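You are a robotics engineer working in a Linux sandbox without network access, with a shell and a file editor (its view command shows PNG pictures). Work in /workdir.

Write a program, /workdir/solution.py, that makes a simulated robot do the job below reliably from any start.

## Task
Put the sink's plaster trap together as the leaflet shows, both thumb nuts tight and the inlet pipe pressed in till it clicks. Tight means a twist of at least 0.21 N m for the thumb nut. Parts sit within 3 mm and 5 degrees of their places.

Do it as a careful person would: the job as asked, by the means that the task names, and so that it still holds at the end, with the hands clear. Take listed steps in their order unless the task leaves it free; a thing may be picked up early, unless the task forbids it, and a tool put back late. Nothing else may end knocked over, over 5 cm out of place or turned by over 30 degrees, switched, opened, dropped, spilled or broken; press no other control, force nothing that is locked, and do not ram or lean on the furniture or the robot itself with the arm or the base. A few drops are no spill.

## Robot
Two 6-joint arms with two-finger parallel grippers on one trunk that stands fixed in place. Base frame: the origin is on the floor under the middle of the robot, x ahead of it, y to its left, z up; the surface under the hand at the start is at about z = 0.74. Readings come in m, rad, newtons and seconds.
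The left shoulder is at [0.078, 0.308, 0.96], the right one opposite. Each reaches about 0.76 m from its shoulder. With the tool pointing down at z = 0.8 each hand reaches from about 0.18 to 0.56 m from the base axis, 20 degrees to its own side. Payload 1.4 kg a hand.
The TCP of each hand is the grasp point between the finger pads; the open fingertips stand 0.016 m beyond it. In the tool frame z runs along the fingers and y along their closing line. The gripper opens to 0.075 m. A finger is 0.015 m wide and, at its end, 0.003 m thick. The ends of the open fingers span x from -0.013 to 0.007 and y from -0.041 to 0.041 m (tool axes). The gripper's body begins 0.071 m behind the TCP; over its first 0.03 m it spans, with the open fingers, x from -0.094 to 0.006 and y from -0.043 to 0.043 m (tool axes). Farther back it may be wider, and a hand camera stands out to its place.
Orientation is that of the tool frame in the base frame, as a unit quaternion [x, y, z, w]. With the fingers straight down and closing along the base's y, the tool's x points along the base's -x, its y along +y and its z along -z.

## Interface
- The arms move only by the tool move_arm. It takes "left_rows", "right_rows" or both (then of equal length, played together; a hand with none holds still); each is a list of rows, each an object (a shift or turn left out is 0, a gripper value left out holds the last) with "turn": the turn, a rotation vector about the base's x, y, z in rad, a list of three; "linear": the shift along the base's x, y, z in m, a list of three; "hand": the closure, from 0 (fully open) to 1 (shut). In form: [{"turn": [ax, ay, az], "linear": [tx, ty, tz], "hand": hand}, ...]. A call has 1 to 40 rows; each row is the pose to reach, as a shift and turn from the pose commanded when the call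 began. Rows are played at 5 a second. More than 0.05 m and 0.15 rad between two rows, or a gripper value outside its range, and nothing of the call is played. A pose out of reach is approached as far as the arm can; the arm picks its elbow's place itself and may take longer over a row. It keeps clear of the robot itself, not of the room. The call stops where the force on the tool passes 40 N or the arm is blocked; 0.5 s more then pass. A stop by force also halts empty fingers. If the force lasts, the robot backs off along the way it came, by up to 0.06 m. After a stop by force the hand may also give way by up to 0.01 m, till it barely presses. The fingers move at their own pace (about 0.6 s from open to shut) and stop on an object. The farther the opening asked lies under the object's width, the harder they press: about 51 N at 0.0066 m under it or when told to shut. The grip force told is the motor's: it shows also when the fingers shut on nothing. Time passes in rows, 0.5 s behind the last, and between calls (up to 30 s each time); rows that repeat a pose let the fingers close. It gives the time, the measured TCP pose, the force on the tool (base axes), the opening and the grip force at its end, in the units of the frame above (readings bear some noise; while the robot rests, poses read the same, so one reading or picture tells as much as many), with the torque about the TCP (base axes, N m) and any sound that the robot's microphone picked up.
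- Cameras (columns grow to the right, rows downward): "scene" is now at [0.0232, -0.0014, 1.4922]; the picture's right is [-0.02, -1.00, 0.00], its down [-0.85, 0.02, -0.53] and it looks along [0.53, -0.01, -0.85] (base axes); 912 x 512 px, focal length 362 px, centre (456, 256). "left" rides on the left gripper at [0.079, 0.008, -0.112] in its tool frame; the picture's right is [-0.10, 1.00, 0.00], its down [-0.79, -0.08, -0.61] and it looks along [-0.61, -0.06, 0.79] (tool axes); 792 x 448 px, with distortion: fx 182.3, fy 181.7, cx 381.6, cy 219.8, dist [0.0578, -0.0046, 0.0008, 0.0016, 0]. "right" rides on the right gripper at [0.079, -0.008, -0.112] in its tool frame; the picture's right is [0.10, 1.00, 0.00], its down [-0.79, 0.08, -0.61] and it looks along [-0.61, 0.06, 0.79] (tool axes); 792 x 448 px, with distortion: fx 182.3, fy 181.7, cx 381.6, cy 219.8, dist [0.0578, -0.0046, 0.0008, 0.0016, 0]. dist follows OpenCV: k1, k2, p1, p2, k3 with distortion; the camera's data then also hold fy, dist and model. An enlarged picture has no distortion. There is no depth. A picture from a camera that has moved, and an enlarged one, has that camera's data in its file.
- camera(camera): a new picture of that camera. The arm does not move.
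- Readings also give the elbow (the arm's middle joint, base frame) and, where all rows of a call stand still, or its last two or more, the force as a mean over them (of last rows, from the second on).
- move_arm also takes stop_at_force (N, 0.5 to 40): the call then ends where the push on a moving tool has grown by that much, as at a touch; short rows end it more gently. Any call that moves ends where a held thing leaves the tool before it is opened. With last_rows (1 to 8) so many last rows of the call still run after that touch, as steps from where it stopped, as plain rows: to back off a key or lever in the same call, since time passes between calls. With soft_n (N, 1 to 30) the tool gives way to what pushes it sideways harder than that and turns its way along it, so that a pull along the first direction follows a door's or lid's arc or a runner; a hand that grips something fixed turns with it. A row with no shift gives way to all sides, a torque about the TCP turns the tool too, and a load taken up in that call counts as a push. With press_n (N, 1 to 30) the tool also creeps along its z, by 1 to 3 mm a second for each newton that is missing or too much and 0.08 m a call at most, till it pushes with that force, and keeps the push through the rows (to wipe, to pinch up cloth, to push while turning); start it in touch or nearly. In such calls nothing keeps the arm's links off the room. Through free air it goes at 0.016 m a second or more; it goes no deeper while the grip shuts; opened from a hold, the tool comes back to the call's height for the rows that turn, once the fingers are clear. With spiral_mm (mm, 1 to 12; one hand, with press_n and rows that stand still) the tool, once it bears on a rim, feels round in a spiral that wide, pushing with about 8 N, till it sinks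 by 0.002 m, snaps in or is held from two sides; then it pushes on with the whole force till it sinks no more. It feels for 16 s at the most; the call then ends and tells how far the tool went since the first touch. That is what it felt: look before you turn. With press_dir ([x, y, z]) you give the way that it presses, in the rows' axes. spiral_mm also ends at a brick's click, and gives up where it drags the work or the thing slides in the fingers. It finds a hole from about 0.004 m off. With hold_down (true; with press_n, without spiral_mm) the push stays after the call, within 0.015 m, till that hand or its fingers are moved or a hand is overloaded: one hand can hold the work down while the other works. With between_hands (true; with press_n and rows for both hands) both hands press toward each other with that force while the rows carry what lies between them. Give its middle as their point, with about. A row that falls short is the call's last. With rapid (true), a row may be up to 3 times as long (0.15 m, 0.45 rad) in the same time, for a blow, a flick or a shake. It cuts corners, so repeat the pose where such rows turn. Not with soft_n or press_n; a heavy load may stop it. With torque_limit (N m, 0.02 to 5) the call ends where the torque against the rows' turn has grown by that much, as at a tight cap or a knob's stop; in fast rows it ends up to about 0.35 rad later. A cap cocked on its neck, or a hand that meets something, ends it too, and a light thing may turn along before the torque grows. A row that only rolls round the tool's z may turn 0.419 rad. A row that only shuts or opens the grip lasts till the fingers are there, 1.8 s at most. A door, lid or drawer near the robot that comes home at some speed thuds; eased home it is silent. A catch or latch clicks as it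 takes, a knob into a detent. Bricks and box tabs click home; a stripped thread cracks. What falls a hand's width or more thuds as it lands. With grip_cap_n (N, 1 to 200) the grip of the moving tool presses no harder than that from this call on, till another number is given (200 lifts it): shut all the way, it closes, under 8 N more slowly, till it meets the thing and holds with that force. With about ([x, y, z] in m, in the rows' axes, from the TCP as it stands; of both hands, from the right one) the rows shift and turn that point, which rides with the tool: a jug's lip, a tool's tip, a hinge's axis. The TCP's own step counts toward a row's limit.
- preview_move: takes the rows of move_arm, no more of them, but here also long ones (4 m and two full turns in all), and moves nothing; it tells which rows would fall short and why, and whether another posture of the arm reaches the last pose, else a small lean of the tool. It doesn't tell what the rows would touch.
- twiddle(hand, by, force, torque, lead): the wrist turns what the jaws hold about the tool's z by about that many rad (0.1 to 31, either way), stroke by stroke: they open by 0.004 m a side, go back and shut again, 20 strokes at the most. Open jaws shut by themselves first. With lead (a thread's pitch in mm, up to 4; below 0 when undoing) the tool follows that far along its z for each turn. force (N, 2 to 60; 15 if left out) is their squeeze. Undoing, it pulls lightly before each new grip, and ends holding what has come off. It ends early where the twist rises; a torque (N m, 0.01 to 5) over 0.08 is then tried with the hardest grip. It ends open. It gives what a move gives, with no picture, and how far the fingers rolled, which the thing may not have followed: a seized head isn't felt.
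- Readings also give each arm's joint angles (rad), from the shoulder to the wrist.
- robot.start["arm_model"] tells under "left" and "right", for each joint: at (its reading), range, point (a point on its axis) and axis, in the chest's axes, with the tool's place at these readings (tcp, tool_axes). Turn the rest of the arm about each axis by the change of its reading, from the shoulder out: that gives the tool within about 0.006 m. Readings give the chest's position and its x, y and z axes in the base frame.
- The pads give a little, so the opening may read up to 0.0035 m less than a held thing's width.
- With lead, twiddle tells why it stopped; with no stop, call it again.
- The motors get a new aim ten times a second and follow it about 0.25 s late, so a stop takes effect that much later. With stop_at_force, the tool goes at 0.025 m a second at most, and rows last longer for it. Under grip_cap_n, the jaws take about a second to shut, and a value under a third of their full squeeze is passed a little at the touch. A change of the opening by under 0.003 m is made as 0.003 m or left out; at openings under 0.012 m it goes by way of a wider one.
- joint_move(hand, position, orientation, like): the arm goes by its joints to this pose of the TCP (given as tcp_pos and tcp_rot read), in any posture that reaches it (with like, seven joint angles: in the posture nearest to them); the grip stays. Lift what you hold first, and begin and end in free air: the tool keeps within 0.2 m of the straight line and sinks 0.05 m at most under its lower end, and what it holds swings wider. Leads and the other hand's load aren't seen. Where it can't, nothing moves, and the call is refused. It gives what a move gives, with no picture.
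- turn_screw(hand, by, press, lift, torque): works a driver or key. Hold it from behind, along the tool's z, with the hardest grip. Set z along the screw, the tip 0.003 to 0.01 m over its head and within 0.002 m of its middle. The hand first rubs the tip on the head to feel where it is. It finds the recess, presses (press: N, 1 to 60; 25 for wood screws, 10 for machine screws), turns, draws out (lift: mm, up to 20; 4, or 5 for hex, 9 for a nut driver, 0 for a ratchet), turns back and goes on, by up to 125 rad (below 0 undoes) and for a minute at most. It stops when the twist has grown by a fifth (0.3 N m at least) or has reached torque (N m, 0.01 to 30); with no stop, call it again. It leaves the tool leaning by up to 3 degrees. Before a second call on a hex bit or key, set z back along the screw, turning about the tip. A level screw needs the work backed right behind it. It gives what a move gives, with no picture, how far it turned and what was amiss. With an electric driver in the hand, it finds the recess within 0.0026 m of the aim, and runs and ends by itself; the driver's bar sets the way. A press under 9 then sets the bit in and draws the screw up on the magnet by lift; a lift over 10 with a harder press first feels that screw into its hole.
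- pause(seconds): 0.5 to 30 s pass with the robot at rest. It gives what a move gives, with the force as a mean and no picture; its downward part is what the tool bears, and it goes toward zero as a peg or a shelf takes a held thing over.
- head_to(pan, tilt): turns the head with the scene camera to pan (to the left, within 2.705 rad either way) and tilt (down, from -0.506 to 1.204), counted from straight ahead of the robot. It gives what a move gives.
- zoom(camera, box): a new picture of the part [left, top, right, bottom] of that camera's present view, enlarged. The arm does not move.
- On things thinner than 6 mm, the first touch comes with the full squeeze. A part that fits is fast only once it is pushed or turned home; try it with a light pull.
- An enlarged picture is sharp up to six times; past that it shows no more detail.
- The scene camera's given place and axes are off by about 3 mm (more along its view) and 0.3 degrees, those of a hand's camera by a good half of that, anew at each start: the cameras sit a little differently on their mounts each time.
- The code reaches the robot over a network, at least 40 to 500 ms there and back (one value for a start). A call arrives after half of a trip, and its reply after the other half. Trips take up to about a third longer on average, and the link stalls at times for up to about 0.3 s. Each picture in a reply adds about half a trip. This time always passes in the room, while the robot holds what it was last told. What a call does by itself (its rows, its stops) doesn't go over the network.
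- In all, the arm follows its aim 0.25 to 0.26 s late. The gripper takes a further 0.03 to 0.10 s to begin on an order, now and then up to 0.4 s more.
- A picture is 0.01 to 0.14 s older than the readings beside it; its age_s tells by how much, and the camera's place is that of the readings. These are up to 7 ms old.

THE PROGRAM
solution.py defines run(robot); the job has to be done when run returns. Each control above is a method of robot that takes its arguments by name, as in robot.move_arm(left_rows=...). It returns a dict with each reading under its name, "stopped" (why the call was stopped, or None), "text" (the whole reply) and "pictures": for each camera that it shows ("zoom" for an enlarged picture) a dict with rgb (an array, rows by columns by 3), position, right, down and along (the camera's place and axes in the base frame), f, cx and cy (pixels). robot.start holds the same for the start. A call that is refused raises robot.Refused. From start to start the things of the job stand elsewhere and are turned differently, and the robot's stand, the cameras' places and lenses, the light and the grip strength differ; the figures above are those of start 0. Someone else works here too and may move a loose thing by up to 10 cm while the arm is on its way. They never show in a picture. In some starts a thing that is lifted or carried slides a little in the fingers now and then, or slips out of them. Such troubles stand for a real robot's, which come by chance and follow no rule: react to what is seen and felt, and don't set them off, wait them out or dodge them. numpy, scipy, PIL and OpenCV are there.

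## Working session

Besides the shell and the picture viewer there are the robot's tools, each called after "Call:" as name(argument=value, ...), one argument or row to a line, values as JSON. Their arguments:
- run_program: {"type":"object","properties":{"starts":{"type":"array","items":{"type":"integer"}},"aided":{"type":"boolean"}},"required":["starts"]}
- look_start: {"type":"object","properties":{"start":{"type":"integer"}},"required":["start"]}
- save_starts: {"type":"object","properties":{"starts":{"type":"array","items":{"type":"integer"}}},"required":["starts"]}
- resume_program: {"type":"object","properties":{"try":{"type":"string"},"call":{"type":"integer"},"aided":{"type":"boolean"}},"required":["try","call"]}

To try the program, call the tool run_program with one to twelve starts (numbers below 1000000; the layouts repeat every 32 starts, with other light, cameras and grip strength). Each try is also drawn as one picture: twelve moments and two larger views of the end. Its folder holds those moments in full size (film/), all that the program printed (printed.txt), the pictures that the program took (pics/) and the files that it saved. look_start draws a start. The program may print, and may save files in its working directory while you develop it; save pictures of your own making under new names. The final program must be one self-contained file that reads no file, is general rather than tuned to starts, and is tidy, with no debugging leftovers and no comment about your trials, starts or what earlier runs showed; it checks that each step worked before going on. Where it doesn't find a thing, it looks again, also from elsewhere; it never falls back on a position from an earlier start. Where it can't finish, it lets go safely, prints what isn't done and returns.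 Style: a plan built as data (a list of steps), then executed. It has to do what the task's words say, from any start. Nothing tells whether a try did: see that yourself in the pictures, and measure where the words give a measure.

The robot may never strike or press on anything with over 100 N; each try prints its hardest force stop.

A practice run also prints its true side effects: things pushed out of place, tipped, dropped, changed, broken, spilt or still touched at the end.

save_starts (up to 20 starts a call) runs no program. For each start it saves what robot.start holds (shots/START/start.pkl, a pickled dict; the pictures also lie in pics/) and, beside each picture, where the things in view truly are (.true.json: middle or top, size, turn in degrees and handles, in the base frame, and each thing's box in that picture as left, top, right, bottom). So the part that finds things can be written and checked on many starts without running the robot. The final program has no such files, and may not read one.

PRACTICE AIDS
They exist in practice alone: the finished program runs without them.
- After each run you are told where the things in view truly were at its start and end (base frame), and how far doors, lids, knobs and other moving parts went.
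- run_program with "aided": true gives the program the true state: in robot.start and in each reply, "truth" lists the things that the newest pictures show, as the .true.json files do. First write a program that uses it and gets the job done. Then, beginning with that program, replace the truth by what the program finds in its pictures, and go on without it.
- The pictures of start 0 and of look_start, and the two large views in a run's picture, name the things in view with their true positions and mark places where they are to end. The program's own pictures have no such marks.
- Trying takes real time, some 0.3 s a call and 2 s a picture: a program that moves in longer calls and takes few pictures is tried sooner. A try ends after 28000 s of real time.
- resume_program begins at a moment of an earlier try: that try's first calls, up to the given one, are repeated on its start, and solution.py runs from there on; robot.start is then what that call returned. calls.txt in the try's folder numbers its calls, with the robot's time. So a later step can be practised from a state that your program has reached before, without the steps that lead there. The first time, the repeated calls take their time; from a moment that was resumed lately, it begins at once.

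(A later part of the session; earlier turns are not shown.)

```bash
cd /workdir; ls; wc -l src/*.py dev/*.py; cat solution.py
```

```text
dev
pics
runs
shots
solution.py
src
start0
   151 src/a_geometry.py
   272 src/b_shapes.py
   215 src/c_vision.py
    84 src/d_belief.py
   168 src/e_arm.py
   267 src/f_world.py
   354 src/g_plan.py
   141 src/h_job.py
    38 dev/b2.py
    90 dev/base.py
     6 dev/build.py
    40 dev/bundle.py
    33 dev/err.py
    19 dev/fake.py
    96 dev/hooks.py
    19 dev/lg.py
    51 dev/mod0.py
    12 dev/mont.py
    45 dev/rec.py
     5 dev/replay.py
    19 dev/tfind.py
    25 dev/tplan.py
  1666 dev/trap.py
    16 dev/tstock.py
   113 dev/vis0.py
  3945 total
import os;os.environ['OMP_NUM_THREADS']='1'
import sys; sys.path.insert(0,'/workdir/dev')
from trap import *
import rec,hooks,time,traceback
RESUME=('018_start1',206)
def run(robot):
    sys.stdout=open('log.txt','w',buffering=1);os.mkdir('ov');hooks.install('ov');robot=rec.Recorder(robot)
    f,hop=hooks.restore(*RESUME,robot);w=f.world
    try:
        arm,part,step=hop.arm,hop.part,hop.step
        tq=lambda r:'tq %.2f %.2f %.2f'%tuple(r['right_torque'])
        def look():
            w.belief.doubt('tank',loose(1,1));w.belief.doubt(part.name,spread((0,0,1),0))
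            w.look(arm.side,[w.lid,f.tank,part]);print('nut',hooks.short(part.relative()),'tool',hooks.short(inv(f.tank.pose())@arm.pose()@spin(Y,np.pi)),'q6 %.0f'%(arm.joints()[5]/DEG));hooks.truth(w,'nut')
        arm.held=None;part.put(f.tank.pose()@shifted(hop.goal,Z*.006),spread((.3,.3,1),.3),f.tank)
        def tool(a,dz=0): return f.tank.pose()@shifted(hop.goal,Z*(.022+dz))@spin(Z,-a*DEG)@spin(Y,np.pi)@pose(X*.001)
        def roll(a,b,dz=0,**k):
            r=arm.follow([arm.solve(tool(a+(b-a)*s,dz)) for s in eased(abs(b-a)/10)],free=False,**k);print(hooks.armstate(arm,r,'roll'),tq(r),r['t']);return r
        a=90
        for k in range(60):
            gapz=part.relative()[2,3]-.088;half=90 if gapz>.0016 else 35
            arm.grip(.04);roll(a,-half);look();arm.slide(tool(-half),free=False);arm.grip(0);hooks.checkpoint(f,hop)
            r=roll(-half,half,-.003,**({} if half==90 else dict(torque_limit=.25)));a=half
            part.local[2,3]-=half/180*.001
            if r['stopped']: look();break
        r=arm.play([arm.commanded]*3);print(hooks.armstate(arm,r,'still'),tq(r))
        hooks.checkpoint(f,hop)
        for k in range(12):
            r=arm.play([arm.commanded@spin(Z,2*DEG)]*3);print(hooks.armstate(arm,r,'nudge'),tq(r),'behind',(inverse(arm.side,arm.commanded)[0]-arm.read_joints)/DEG);hooks.truth(w,'nut')
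    except Exception: traceback.print_exc(file=sys.stdout)
```

```bash
cd /workdir; cat src/a_geometry.py src/e_arm.py
```

```text
"""Assemble the plaster trap: weirs, strainer basket, lid, thumb nuts and inlet pipe.

Parts are found and measured by fitting their edges to the pictures. Every carry is planned
against a height map of the table, and every fit is aimed by looking at the held part and
its seat in the same pictures. Lengths are in metres unless a name or a docstring says mm.
"""
from dataclasses import dataclass, field
from functools import cache
from itertools import product

import cv2
import numpy as np
from scipy import ndimage
from scipy.spatial.transform import Rotation

MM = 0.001
DEG = np.pi / 180
TABLE = 0.74
X, Y, Z = np.eye(3)


class Trouble(Exception):
    """A step could not be carried out as planned."""


# ---------------------------------------------------------------- rigid motions

def pose(shift=(0, 0, 0), turn=(0, 0, 0)):
    """Homogeneous transform from a shift and a rotation vector."""
    T = np.eye(4)
    T[:3, :3] = cv2.Rodrigues(np.array(turn, float))[0]
    T[:3, 3] = shift
    return T


def spin(axis, angle):
    """A turn about an axis through the origin, or a stack of them for an array of angles."""
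    x, y, z = axis
    K = np.array([[0, -z, y, 0], [z, 0, -x, 0], [-y, x, 0, 0], [0, 0, 0, 0]])
    angle = np.asarray(angle, float)[..., None, None]
    return np.eye(4) + np.sin(angle) * K + (1 - np.cos(angle)) * (K @ K)


def from_axes(x, y, z, origin):
    T = np.eye(4)
    T[:3] = np.column_stack([x, y, z, origin])
    u, _, v = np.linalg.svd(T[:3, :3])
    T[:3, :3] = u @ v
    return T


def inv(T):
    return np.linalg.inv(T)


def twist(x):
    return pose(x[:3], x[3:])


def untwist(T):
    return np.r_[T[:3, 3], Rotation.from_matrix(T[:3, :3]).as_rotvec()]


def apply(T, points):
    """Transform points by one pose or by a stack of poses."""
    points = np.asarray(points, float)
    shift = T[..., None, :3, 3] if points.ndim > 1 else T[..., :3, 3]
    return points @ np.swapaxes(T[..., :3, :3], -1, -2) + shift


def shifted(T, by):
    T = T.copy()
    T[..., :3, 3] += by
    return T


def gap(A, B):
    """Distance and angle between two poses."""
    x = untwist(inv(A) @ B)
    return np.linalg.norm(x[:3]), np.linalg.norm(x[3:])


def between(A, B, share):
    turn = Rotation.from_matrix(B[:3, :3] @ A[:3, :3].T).as_rotvec()
    T = pose(turn=turn * share) @ A
    T[:3, 3] = A[:3, 3] + share * (B[:3, 3] - A[:3, 3])
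    return T


def yaw_of(T):
    return np.arctan2(T[..., 1, 0], T[..., 0, 0])


def tilt_of(T):
    return np.arccos(np.clip(T[..., 2, 2], -1, 1))


def on_table(x, y, yaw=0.0):
    return pose((x, y, TABLE), Z * yaw)


# ---------------------------------------------------------------- arm kinematics

BASE = np.array([0.06, -0.3, 0.96])
SHOULDER, UPPER_ARM, WRIST_LINK = 0.02, 0.264, 0.074
FOREARM, FOREARM_BEND = np.hypot(0.06, 0.245), np.arctan2(0.06, 0.245)
TCP_OFFSET = np.array([0.044, 0.0, 0.1663])
JOINT_MIN = np.array([-2.583, -1.536, 0.035, -1.536, 0.035, -2.059])
JOINT_MAX = np.array([3.019, 2.059, 3.054, 1.536, 3.107, 2.059])
MIRROR = np.diag([1.0, -1.0, 1.0, 1.0])
SIDES = ("left", "right")


def links(side, q):
    """Poses of the shoulder, elbow, wrist and tool for six joint angles, or for rows of them."""
    q = np.transpose(q)
    shoulder = shifted(spin(Z, q[0]), BASE) @ shifted(spin(Y, q[1]), X * SHOULDER)
    elbow = shoulder @ shifted(spin(Y, q[2]), Z * UPPER_ARM)
    wrist = elbow @ shifted(spin(Y, q[3]), (-0.06, 0, 0.245))
    tool = wrist @ shifted(spin(X, q[4] - np.pi / 2), Z * WRIST_LINK) @ spin(Z, q[5]) @ pose(TCP_OFFSET)
    frames = np.array([shoulder, elbow, wrist, tool])
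    return MIRROR @ frames @ MIRROR if side == "left" else frames


def forward(side, q):
    return links(side, q)[3]


def inverse(side, T):
    """Joint angles for a tool pose (or a stack of them) and the length of reach to spare."""
    if side == "left":
        T = MIRROR @ T @ MIRROR
    R = T[..., :3, :3]
    centre = T[..., :3, 3] - R @ TCP_OFFSET - BASE
    heading = np.arctan2(centre[..., 1], centre[..., 0])
    c, s = np.cos(heading), np.sin(heading)
    across = c[..., None] * R[..., 1, :] - s[..., None] * R[..., 0, :]
    pitch = np.arctan2(c * R[..., 0, 2] + s * R[..., 1, 2], R[..., 2, 2])
    pitch = np.where(pitch < -1, pitch + 2 * np.pi, pitch)
    out = np.hypot(centre[..., 0], centre[..., 1]) - SHOULDER - WRIST_LINK * np.sin(pitch)
    up = centre[..., 2] - WRIST_LINK * np.cos(pitch)
    reach = np.hypot(out, up)
    bend = np.arccos(np.clip(
        (reach ** 2 - UPPER_ARM ** 2 - FOREARM ** 2) / (2 * UPPER_ARM * FOREARM), -1, 1))
    shoulder = np.arctan2(out, up) - np.arctan2(
        FOREARM * np.sin(bend), UPPER_ARM + FOREARM * np.cos(bend))
    elbow = bend + FOREARM_BEND
    q = np.stack([heading, shoulder, elbow, pitch - shoulder - elbow,
                  np.arccos(np.clip(across[..., 2], -1, 1)),
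                  np.arctan2(across[..., 0], across[..., 1])], -1)
    return q, UPPER_ARM + FOREARM - reach
# ---------------------------------------------------------------- arms

FULL_OPENING = 0.075
FRICTION = np.array([0.18, 0.75, 0.55, 0.3, 0.28, 0.33]) * DEG
SHAKE = np.array([0.5, 1.5, -1.2, 0.8, 0.6, 0.7]) * DEG
PLAY = np.full(6, 0.2 * DEG)
PARK = np.array([-0.9, -0.2, 1.75, 1.42, np.pi / 2, 0.0])


def tucked(q):
    """The parking posture, turned to where the arm points at q."""
    return np.r_[q[0], PARK[1:]]


class Arm:
    """One arm. Joint angles are true ones: the readings plus the offsets that the cameras found."""

    def __init__(self, world, side):
        self.world, self.side, self.belief = world, side, world.belief
        self.belief.forget(side + " joints", np.full(6, 2 * DEG))
        self.belief.forget(side + " play", PLAY)
        self.belief.forget(side + " camera", spread(2, 0.25))
        self.read_joints = np.zeros(6)
        self.read(world.robot.start)
        self.lead = np.stack([np.zeros(6), FRICTION], 1)
        self.lead_covariance = np.tile(np.diag([0.1, 0.04]) * DEG ** 2, (6, 1, 1))
        self.resume()
        self.held = None

    def read(self, reply):
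        self.reported = pose(reply[self.side + "_tcp_pos"],
                             Rotation.from_quat(reply[self.side + "_tcp_rot"]).as_rotvec())
        self.opening = reply[self.side + "_grip_width"]
        joints = inverse(self.side, self.reported)[0]
        moved = np.linalg.norm(joints - self.read_joints)
        if moved > 0.006:
            self.belief.forget(self.side + " play", PLAY, 0.9 * np.exp(-moved / 0.5))
        self.read_joints = joints

    def offsets(self):
        return self.belief[self.side + " joints"] + self.belief[self.side + " play"]

    def joints(self):
        return self.read_joints + self.offsets()

    def links(self, q):
        return twist(self.belief["base"]) @ links(self.side, q)

    def pose(self):
        return self.links(self.joints())[3]

    def target(self):
        """The tool's pose that was last aimed at."""
        return self.links(self.aim + self.offsets())[3]

    def blocks(self):
        return ["base", self.side + " joints", self.side + " play"]

    def reach(self, T):
        """Joint angles for tool poses, the reach to spare and the room left to the joints' ends."""
        q, spare = inverse(self.side, inv(twist(self.belief["base"])) @ T)
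        read = q - self.offsets()
        return q, spare, np.minimum(read - JOINT_MIN, JOINT_MAX - read).min(-1)

    def solve(self, T):
        q, spare, room = self.reach(T)
        if spare < 1 * MM or room < 0.01:
            raise Trouble(f"the {self.side} arm does not reach the place")
        return q

    def resume(self):
        """Go on from where the arm is, after the robot has changed its own command."""
        self.commanded, self.aim, self.heading = self.reported, self.read_joints, np.zeros(6)
        self.lead[:, 0] = 0
        self.lead_covariance[:, 0, 0] += (0.5 * DEG) ** 2

    def play(self, poses, opening=None, **options):
        """Send poses, as the robot reads them, in as many rows and calls as they need."""
        rows = [self.commanded]
        for T in poses:
            last = rows[-1]
            count = int(max(np.divide(gap(last, T), (0.045, 0.14)))) + 1
            rows += [between(last, T, (k + 1) / count) for k in range(count)]
        hand = {} if opening is None else {"hand": float(np.clip(1 - opening / FULL_OPENING, 0, 1))}
        for first in range(1, len(rows), 40):
            batch, start = rows[first:first + 40], self.commanded
            turns = Rotation.from_matrix(np.array(batch)[:, :3, :3] @ start[:3, :3].T).as_rotvec()
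            reply = self.world.call("move_arm", **options, **{self.side + "_rows": [
                {"linear": (T - start)[:3, 3].tolist(), "turn": turn.tolist(), **hand}
                for T, turn in zip(batch, turns)]})
            self.commanded = batch[-1]
            if "out of reach" in reply["text"]:
                reply["stopped"] = reply["stopped"] or "out of reach"
            if reply["stopped"]:
                self.resume()
                break
        return reply

    def grip(self, opening, **options):
        return self.play([self.commanded], opening, **options)

    def command(self, aim, heading):
        q = aim + self.lead[:, 0] + self.lead[:, 1] * heading
        return forward(self.side, np.clip(q, JOINT_MIN + 0.015, JOINT_MAX - 0.015))

    def learn_lead(self, joints, noise):
        """Correct the sag and the friction of some joints from how far they stayed behind."""
        behind = inverse(self.side, self.commanded)[0] - self.read_joints
        for j in np.flatnonzero(joints):
            h = np.array([1, self.heading[j]])
            P = self.lead_covariance[j] + np.diag([0.08, 0.04]) ** 2 * DEG ** 2
            gain = P @ h / (h @ P @ h + noise ** 2)
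            self.lead[j] += gain * np.clip(behind[j] - h @ self.lead[j], -DEG, DEG)
            self.lead_covariance[j] = P - np.outer(gain, h @ P)
        self.lead[:, 0] = np.clip(self.lead[:, 0], -2.5 * DEG, 2.5 * DEG)
        self.lead[:, 1] = np.clip(self.lead[:, 1], 0.4 * FRICTION, 2 * FRICTION)

    def follow(self, path, free=True, **options):
        """Pass through joint angles, one a row, leading each joint by what friction holds it back."""
        poses, before = [], self.read_joints
        for aim in np.array(path) - self.offsets():
            self.heading = np.clip(self.heading + (aim - self.aim) / (0.15 * DEG), -1, 1)
            self.aim = aim
            poses.append(self.command(aim, self.heading))
        reply = self.play(poses, **options)
        if free:
            if reply["stopped"] or np.abs(self.aim - self.read_joints).max() > 3.5 * DEG:
                raise Trouble(f"the {self.side} arm was held up on its way")
            self.learn_lead((np.abs(self.heading) == 1) & (np.abs(self.aim - before) > DEG), 0.2 * DEG)
        return reply

    def go(self, waypoints, **options):
        """Move through joint angles, easing into each of them."""
        path = [self.aim + self.offsets()]
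        for q in waypoints:
            start = path[-1]
            travel = np.divide(gap(forward(self.side, start), forward(self.side, q)), (0.04, 0.13))
            path += [start + (q - start) * share for share in eased(max(*travel, np.abs(q - start).max() / 0.13))]
        return self.follow(path[1:], **options)

    def slide(self, T, pace=0.015, **options):
        """Move the tool in a straight line to T, by at most pace a row."""
        start = self.target()
        shares = eased(max(np.divide(gap(start, T), (pace, 5 * pace))))
        return self.follow([self.solve(between(start, T, share)) for share in shares], **options)

    def shake(self, poses, strengths):
        """Pass through poses with the joints shaken to and fro, so that friction cannot hold them off."""
        rows = []
        for k, (T, strength) in enumerate(zip(poses, strengths)):
            self.aim = self.solve(T) - self.offsets()
            rows.append(self.command(self.aim + SHAKE * strength * (-1) ** k, 0))
        self.heading = np.zeros(6)
        return self.play(rows + [self.command(self.aim, 0)])

    def settle(self, T, within, tries=4, strength=1.0):
        """Bring the tool to T in free air, with shakes that die away."""
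        for _ in range(tries):
            if gap(self.pose(), T)[0] < within:
                break
            self.shake([T] * 16, np.linspace(strength, 0.15, 16))
            self.learn_lead(np.ones(6), 0.12 * DEG)


def eased(steps):
    """Shares of a move that begins and ends slowly, and is no faster than one of so many even steps."""
    share = np.linspace(0, 1, int(1.5 * steps) + 3)[1:]
    return share ** 2 * (3 - 2 * share)
```

```bash
cd /workdir; cat src/b_shapes.py src/d_belief.py
```

```text
# ---------------------------------------------------------------- shapes

ROUND = 24


class Shape:
    """Solids, which hide and obstruct things, and edges, which show in pictures. Built in mm."""

    def __init__(self, step=4, middle=(0, 0, 0), symmetry=1):
        self.step, self.middle = step * MM, np.array(middle) * MM
        self.symmetry = symmetry
        self.boxes, self.tubes, self.lines, self.circles = [], [], [], []
        self.marks = {}
        self.clouds = {}

    def turn_between(self, A, B):
        """The angle between two poses, leaving out turns that make no difference to the shape."""
        if self.symmetry == ROUND:
            return tilt_of(inv(A) @ B)
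        return min(gap(A @ spin(Z, 2 * np.pi * k / self.symmetry), B)[1] for k in range(self.symmetry))

    def line(self, a, b):
        self.lines.append((np.array(a) * MM, np.array(b) * MM))

    def outline(self, *corners):
        for a, b in zip(corners, corners[1:] + corners[:1]):
            self.line(a, b)

    def wire(self, x, y, z):
        for i, j in product((0, 1), repeat=2):
            self.line((x[0], y[i], z[j]), (x[1], y[i], z[j]))
            self.line((x[i], y[0], z[j]), (x[i], y[1], z[j]))
            self.line((x[i], y[j], z[0]), (x[i], y[j], z[1]))

    def box(self, x, y, z, edges=True):
        self.boxes.append(np.sort([x, y, z], 1).T * MM)
        if edges:
            self.wire(x, y, z)

    def circle(self, centre, axis, radius):
        self.circles.append((np.array(centre) * MM, axis, radius * MM))

    def tube(self, foot, axis, length, radius, bore=0.0, rims=(0, 1), mouths=()):
        """A cylinder; rims and mouths name the ends whose outer and inner circles show."""
        self.tubes.append((np.array(foot) * MM, axis, length * MM, radius * MM, bore * MM))
        for ends, r in ((rims, radius), (mouths, bore)):
            for end in ends:
                self.circle(foot + np.eye(3)[axis] * length * end, axis, r)

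    def mark(self, colour, points):
        """Points at which a picture should show the given colour class."""
        self.marks[colour] = np.array(list(points), float) * MM

    def edges(self, eye, step):
        """Points along the edges and outlines that can be seen from eye, with their directions."""
        lines = list(self.lines)
        for foot, axis, length, radius, _ in self.tubes:
            along = np.eye(3)[axis]
            out = (eye - foot) * (1 - along)
            ratio = min(radius / np.linalg.norm(out), 0.999)
            out /= np.linalg.norm(out)
            for side in (-1, 1):
                p = foot + radius * (out * ratio + side * np.cross(along, out) * np.sqrt(1 - ratio ** 2))
                lines.append((p, p + along * length))
        a, b = np.array(lines).transpose(1, 0, 2)
        length = np.linalg.norm(b - a, axis=1)
        count = np.rint(length / step).astype(int)
        which = np.repeat(np.arange(len(a)), count)
        share = (np.arange(len(which)) - (np.cumsum(count) - count)[which] + 0.5) / count[which]
        points = [a[which] + share[:, None] * (b - a)[which]]
        directions = [((b - a) / length[:, None])[which]]
        for centre, axis, radius in self.circles:
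            angle = np.linspace(0, 2 * np.pi, max(8, int(2 * np.pi * radius / step)), endpoint=False)
            radial = np.roll(np.stack([0 * angle, np.cos(angle), np.sin(angle)], 1), axis, 1)
            points.append(centre + radius * radial)
            directions.append(np.cross(np.eye(3)[axis], radial))
        points, directions = np.vstack(points), np.vstack(directions)
        shown = ~self.hides(points, eye)
        return points[shown], directions[shown]

    def hides(self, points, eye):
        """Which of the points the solids hide from eye."""
        ray = eye - points
        far = np.linalg.norm(ray, axis=1)
        ray /= far[:, None]
        ray[np.abs(ray) < 1e-9] = 1e-9
        hidden = np.zeros(len(points), bool)
        if self.boxes:
            a, b = (np.array(self.boxes).transpose(1, 0, 2)[:, :, None] - points) / ray
            inside = (np.minimum(np.maximum(a, b).min(2), far) - np.maximum(np.minimum(a, b).max(2), 0))
            hidden |= (inside > 0.3 * MM).any(0)
        for foot, axis, length, radius, bore in self.tubes:
            p, flat = points - foot, 1 - np.eye(3)[axis]
            a, b = -p[:, axis] / ray[:, axis], (length - p[:, axis]) / ray[:, axis]
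            A, B, C = ray ** 2 @ flat, (ray * p) @ flat, p ** 2 @ flat
            root = np.sqrt(np.maximum(B * B - A * (C - (radius - 0.1 * MM) ** 2), 0))
            enter = np.maximum(np.maximum(np.minimum(a, b), (-B - root) / A), 0)
            leave = np.minimum(np.minimum(np.maximum(a, b), (-B + root) / A), far)
            widest = np.maximum(A * enter ** 2 + 2 * B * enter, A * leave ** 2 + 2 * B * leave) + C
            hidden |= (leave - enter > 0.3 * MM) & (widest > (bore + 0.1 * MM) ** 2)
        return hidden

    def cloud(self, step):
        """Points all over the surface of the solids."""
        if step not in self.clouds:
            def spread(a, b):
                return np.linspace(a, b, int(np.ceil(abs(b - a) / step)) + 1)
            points = []
            for low, high in self.boxes:
                grid = np.array(list(product(*map(spread, low, high))))
                points.append(grid[((grid == low) | (grid == high)).any(1)])
            for foot, axis, length, radius, bore in self.tubes:
                for r in spread(bore, radius):
                    angle = np.linspace(0, 2 * np.pi, max(8, int(2 * np.pi * r / step)), endpoint=False)
                    for h in spread(0, length):
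                        ring = np.stack([h + 0 * angle, r * np.cos(angle), r * np.sin(angle)], 1)
                        points.append(foot + np.roll(ring, axis, 1))
            self.clouds[step] = np.vstack(points)
        return self.clouds[step]


def ring_of(radius, z, count=8, x=0):
    return [(x + radius * np.cos(a), radius * np.sin(a), z)
            for a in np.arange(count) * 2 * np.pi / count]


SLOTS = {"blue": -28, "yellow": 13, "green": 54}
WEIR_HEIGHTS = {"blue": 76, "yellow": 66, "green": 56}
RACK_SLOTS = (-40, 0, 40)
FLOOR, RIM, STUD_TOP, STUD_Y, INLET_X, RACK_FLOOR = 4, 84, 104, 64, -62, 6
LID_THICKNESS, COLLAR_TOP, NUT_HEIGHT = 4, 20, 16


def tank_shape():
    """Origin under the middle of the body, x towards the outlet."""
    s = Shape(5, (0, 0, 60))
    s.wire((-96.7, 96.7), (-51.7, 51.7), (0.3, 83.6))
    s.wire((-93.1, 93.1), (-48.1, 48.1), (FLOOR, 83.6))
    s.box((-96.7, 96.7), (-51.7, 51.7), (0.3, FLOOR), edges=False)
    for side in (-1, 1):
        s.box((side * 93.1, side * 96.7), (-51.7, 51.7), (0.3, 83.6), edges=False)
        s.box((-96.7, 96.7), (side * 48.1, side * 51.7), (0.3, 83.6), edges=False)
        s.box((-13.6, 13.6), (side * 51.7, side * 75.5), (72.5, 83.5))
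        s.tube((0, side * STUD_Y, 83.5), 2, STUD_TOP - 83.5, 2.3, rims=(1,))
        for slot, face in product(SLOTS.values(), (-1, 1)):
            s.box((slot + 3 * face, slot + 7.1 * face), (side * 42.2, side * 48.1), (FLOOR, 76.3))
    s.tube((INLET_X, 0, FLOOR), 2, 9.4, 25.1, 21.5, rims=(1,), mouths=(1,))
    s.tube((96.7, 0, 52), 0, 12.2, 19.8)
    s.tube((108.9, 0, 52), 0, 15, 16, 12.6, mouths=(1,))
    s.outline((-48, -51.7, 25), (48, -51.7, 25), (48, -51.7, 45), (-48, -51.7, 45))
    s.mark("dark", product((-75, -45, -10, 30, 75), (-28, 0, 28), (RIM,)))
    return s


def weir_shape(colour):
    """Origin under the middle, x across the plate."""
    height = WEIR_HEIGHTS[colour]
    s = Shape(3, (0, 0, height / 2), 2)
    s.box((-2.5, 2.5), (-47, 47), (0, height))
    s.mark(colour, product((0,), (-40, -20, 0, 20, 40), (height - 1, height - 10, height - 25)))
    return s


def rack_shape():
    s = Shape(4, (0, 0, 10), 2)
    for x in ((-56, -43.1), (-36.9, -3.1), (3.1, 36.9), (43.1, 56)):
        s.box(x, (-35.5, 35.5), (0, 21))
    return s


def basket_shape():
    s = Shape(2.5, (0, 0, 38), ROUND)
    s.tube((0, 0, 0), 2, 63, 21, rims=(0,))
    s.tube((0, 0, 63), 2, 13, 24, 18, mouths=(1,))
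    s.mark("red", ring_of(21, 75, 12))
    return s


def lid_shape():
    """Origin under the middle, with the axes of the tank that it closes."""
    s = Shape(4, (0, 0, 8))
    s.box((-97, 97), (-52, 52), (0, LID_THICKNESS))
    for side in (-1, 1):
        s.box((-14, 14), (side * 52, side * 76), (0, LID_THICKNESS))
        s.circle((0, side * STUD_Y, LID_THICKNESS), 2, 3.8)
    s.box((-23, 43), (-6.2, 6.2), (LID_THICKNESS, 25.7))
    s.tube((INLET_X, 0, LID_THICKNESS), 2, COLLAR_TOP - LID_THICKNESS, 20.4, 16.5, mouths=(0, 1))
    s.mark("dark", [(x, 0, 16) for x in (-15, 0, 15, 35)] + ring_of(18.5, 14, 4, INLET_X)
           + list(product((-8, 8), (-66, 66), (LID_THICKNESS,))))
    s.mark("pale", product((-80, -35, 35, 80), (-40, 40), (LID_THICKNESS,)))
    return s


def nut_shape():
    s = Shape(1.5, (0, 0, NUT_HEIGHT / 2), ROUND)
    s.tube((0, 0, 0), 2, 4, 8, 3.3, rims=())
    s.tube((0, 0, 4), 2, NUT_HEIGHT - 4, 14, 3.3, mouths=(1,))
    s.mark("dark", ring_of(9, 10) + [(0, 0, 10)])
    return s


def pipe_shape():
    """Origin in the middle of the narrow end, z towards the wide end."""
    s = Shape(2.5, (0, 0, 29), ROUND)
    s.tube((0, 0, 0), 2, 40, 16, 13.4, mouths=(0,))
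    s.tube((0, 0, 40), 2, 18, 21, 17.5, mouths=(1,))
    s.mark("pale", ring_of(8, 22, 4) + ring_of(8, 34, 4))
    return s


LEAFLET_LEAN = 28.5 * DEG


def leaflet_shape():
    """Origin in the middle of the lower edge, x along it, z up the leaning board."""
    s = Shape(12, (0, 0, 150))
    s.box((-210, 210), (0, 45), (0, 298), edges=False)
    s.outline((-210, 0, 0), (210, 0, 0), (210, 0, 298), (-210, 0, 298))
    for x in (-201, -101, 0, 101, 201):
        s.line((x, 0, 8), (x, 0, 270))
    for z in (8, 140, 270):
        s.line((-201, 0, z), (201, 0, z))
    s.mark("pale", product((-190, -110, -90, -10, 10, 90, 110, 190), (0,), (16, 148)))
    return s


FINGER_STATIONS = ((16, -10, 5, 3), (6, -14, 7, 4), (-8, -26, 7, 8), (-25, -44, 7, 15),
                   (-42, -64, 7, 22), (-60, -92, 7, 28))


@cache
def hand_shape(opening, with_camera):
    """The gripper at an opening in mm, as blocks in the tool frame."""
    s, half = Shape(), opening / 2
    for side in (-1, 1):
        for (z1, *_), (z0, back, front, thick) in zip(FINGER_STATIONS, FINGER_STATIONS[1:]):
            s.box((back, front), (side * (half - 0.5), side * (half + thick)), (z0, z1 + 1), False)
    s.box((-94, 10), (-half - 30, half + 30), (-75, -58), False)
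    s.box((-94, 10), (-45, 45), (-101, -75), False)
    s.box((-78, -10), (-34, 34), (-275, -101), False)
    if with_camera:
        s.box((-10, 75), (-14, 14), (-136, -116), False)
        s.box((68, 112), (-24, 24), (-146, -104), False)
    return s


def link_shape(x, z):
    s = Shape()
    s.box(x, (-36, 36), z, False)
    return s


LINK_SHAPES = (link_shape((-36, 36), (0, 300)), link_shape((-90, 30), (-30, 260)),
               link_shape((-36, 36), (-30, 100)))


@cache
def finger_points(opening):
    """Points on the fingers at an opening in mm, close enough to feel out narrow gaps."""
    stations = np.array(FINGER_STATIONS, float)[::-1]
    points = []
    for z in (16, 10, 3, -5, -14, -24, -35, -47):
        back, front, thick = (np.interp(z, stations[:, 0], column) for column in stations.T[1:])
        for x in np.linspace(back, front, int((front - back) / 8) + 2):
            points += [(x, side * (opening / 2 + out), z) for side in (-1, 1) for out in (0, thick)]
    return np.array(points) * MM


@cache
def palm_points(opening):
    points = hand_shape(opening, True).cloud(22 * MM)
    return points[points[:, 2] < -55 * MM]
# ---------------------------------------------------------------- what is known

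def spread(shift, turn):
    """Standard deviations of a twist, from mm and degrees."""
    return np.r_[np.ones(3) * shift * MM, np.ones(3) * turn * DEG]


class Belief:
    """One Gaussian over blocks of six errors each: of cameras, of joints and of the parts' poses."""

    def __init__(self):
        self.slices, self.mean, self.covariance = {}, np.zeros(0), np.zeros((0, 0))

    def __getitem__(self, name):
        return self.mean[self.slices[name]]

    def forget(self, name, deviations, keep=0.0):
        """Let a block fall back, wholly or in part, to zero with the given deviations."""
        if name not in self.slices:
            self.slices[name] = slice(len(self.mean), len(self.mean) + 6)
            self.mean, self.covariance = np.pad(self.mean, (0, 6)), np.pad(self.covariance, (0, 6))
        block = self.slices[name]
        self.mean[block] *= keep
        self.covariance[block] *= keep
        self.covariance[:, block] *= keep
        self.doubt(name, deviations * np.sqrt(1 - keep ** 2))

    def doubt(self, name, deviations):
        block = self.slices[name]
        self.covariance[block, block] += np.diag(np.square(deviations))

    def jacobian(self, predict, names):
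        """How the pose that predict() returns is twisted by the errors of the named blocks."""
        back, H = inv(predict()), np.zeros((6, len(self.mean)))
        for name, k in product(names, range(6)):
            i = self.slices[name].start + k
            self.mean[i] += 1e-6
            D = (back @ predict()) / 1e-6
            self.mean[i] -= 1e-6
            H[:, i] = D[0, 3], D[1, 3], D[2, 3], D[2, 1], D[0, 2], D[1, 0]
        return H

    def uncertainty(self, predict, names):
        H = self.jacobian(predict, names)
        return H @ self.covariance @ H.T

    def learn(self, predict, names, fit):
        """Iterated Kalman update with a fit of the pose that predict() returns."""
        before = self.mean.copy()
        for _ in range(3):
            H = self.jacobian(predict, names)
            gain = self.covariance @ H.T @ inv(fit.information @ H @ self.covariance @ H.T + np.eye(6))
            miss = H @ (self.mean - before) - untwist(inv(fit.C) @ predict())
            self.mean = before + gain @ (fit.information @ miss + fit.pull)
        self.covariance -= gain @ fit.information @ H @ self.covariance
        self.covariance = (self.covariance + self.covariance.T) / 2


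class Part:
    """A thing with a pose on the table (parent None), in a hand or on another part."""

    def __init__(self, belief, name, shape, rests):
        self.belief, self.name, self.shape, self.rests = belief, name, shape, rests
        self.parent = self.local = self.pivot = None

    def put(self, T, deviations, parent=None, pivot=None):
        """Start anew from a pose; its errors are along the parent's axes and about the pivot."""
        self.parent = parent
        self.local = T if parent is None else inv(parent.pose()) @ T
        self.pivot = apply(self.local, self.shape.middle) if pivot is None else pivot
        self.belief.forget(self.name, deviations)

    def relative(self):
        error = self.belief[self.name]
        return pose(self.pivot + error[:3], error[3:]) @ shifted(self.local, -self.pivot)

    def pose(self):
        return self.relative() if self.parent is None else self.parent.pose() @ self.relative()

    def middle(self):
        return apply(self.pose(), self.shape.middle)

    def blocks(self):
        return [self.name] + ([] if self.parent is None else self.parent.blocks())
```

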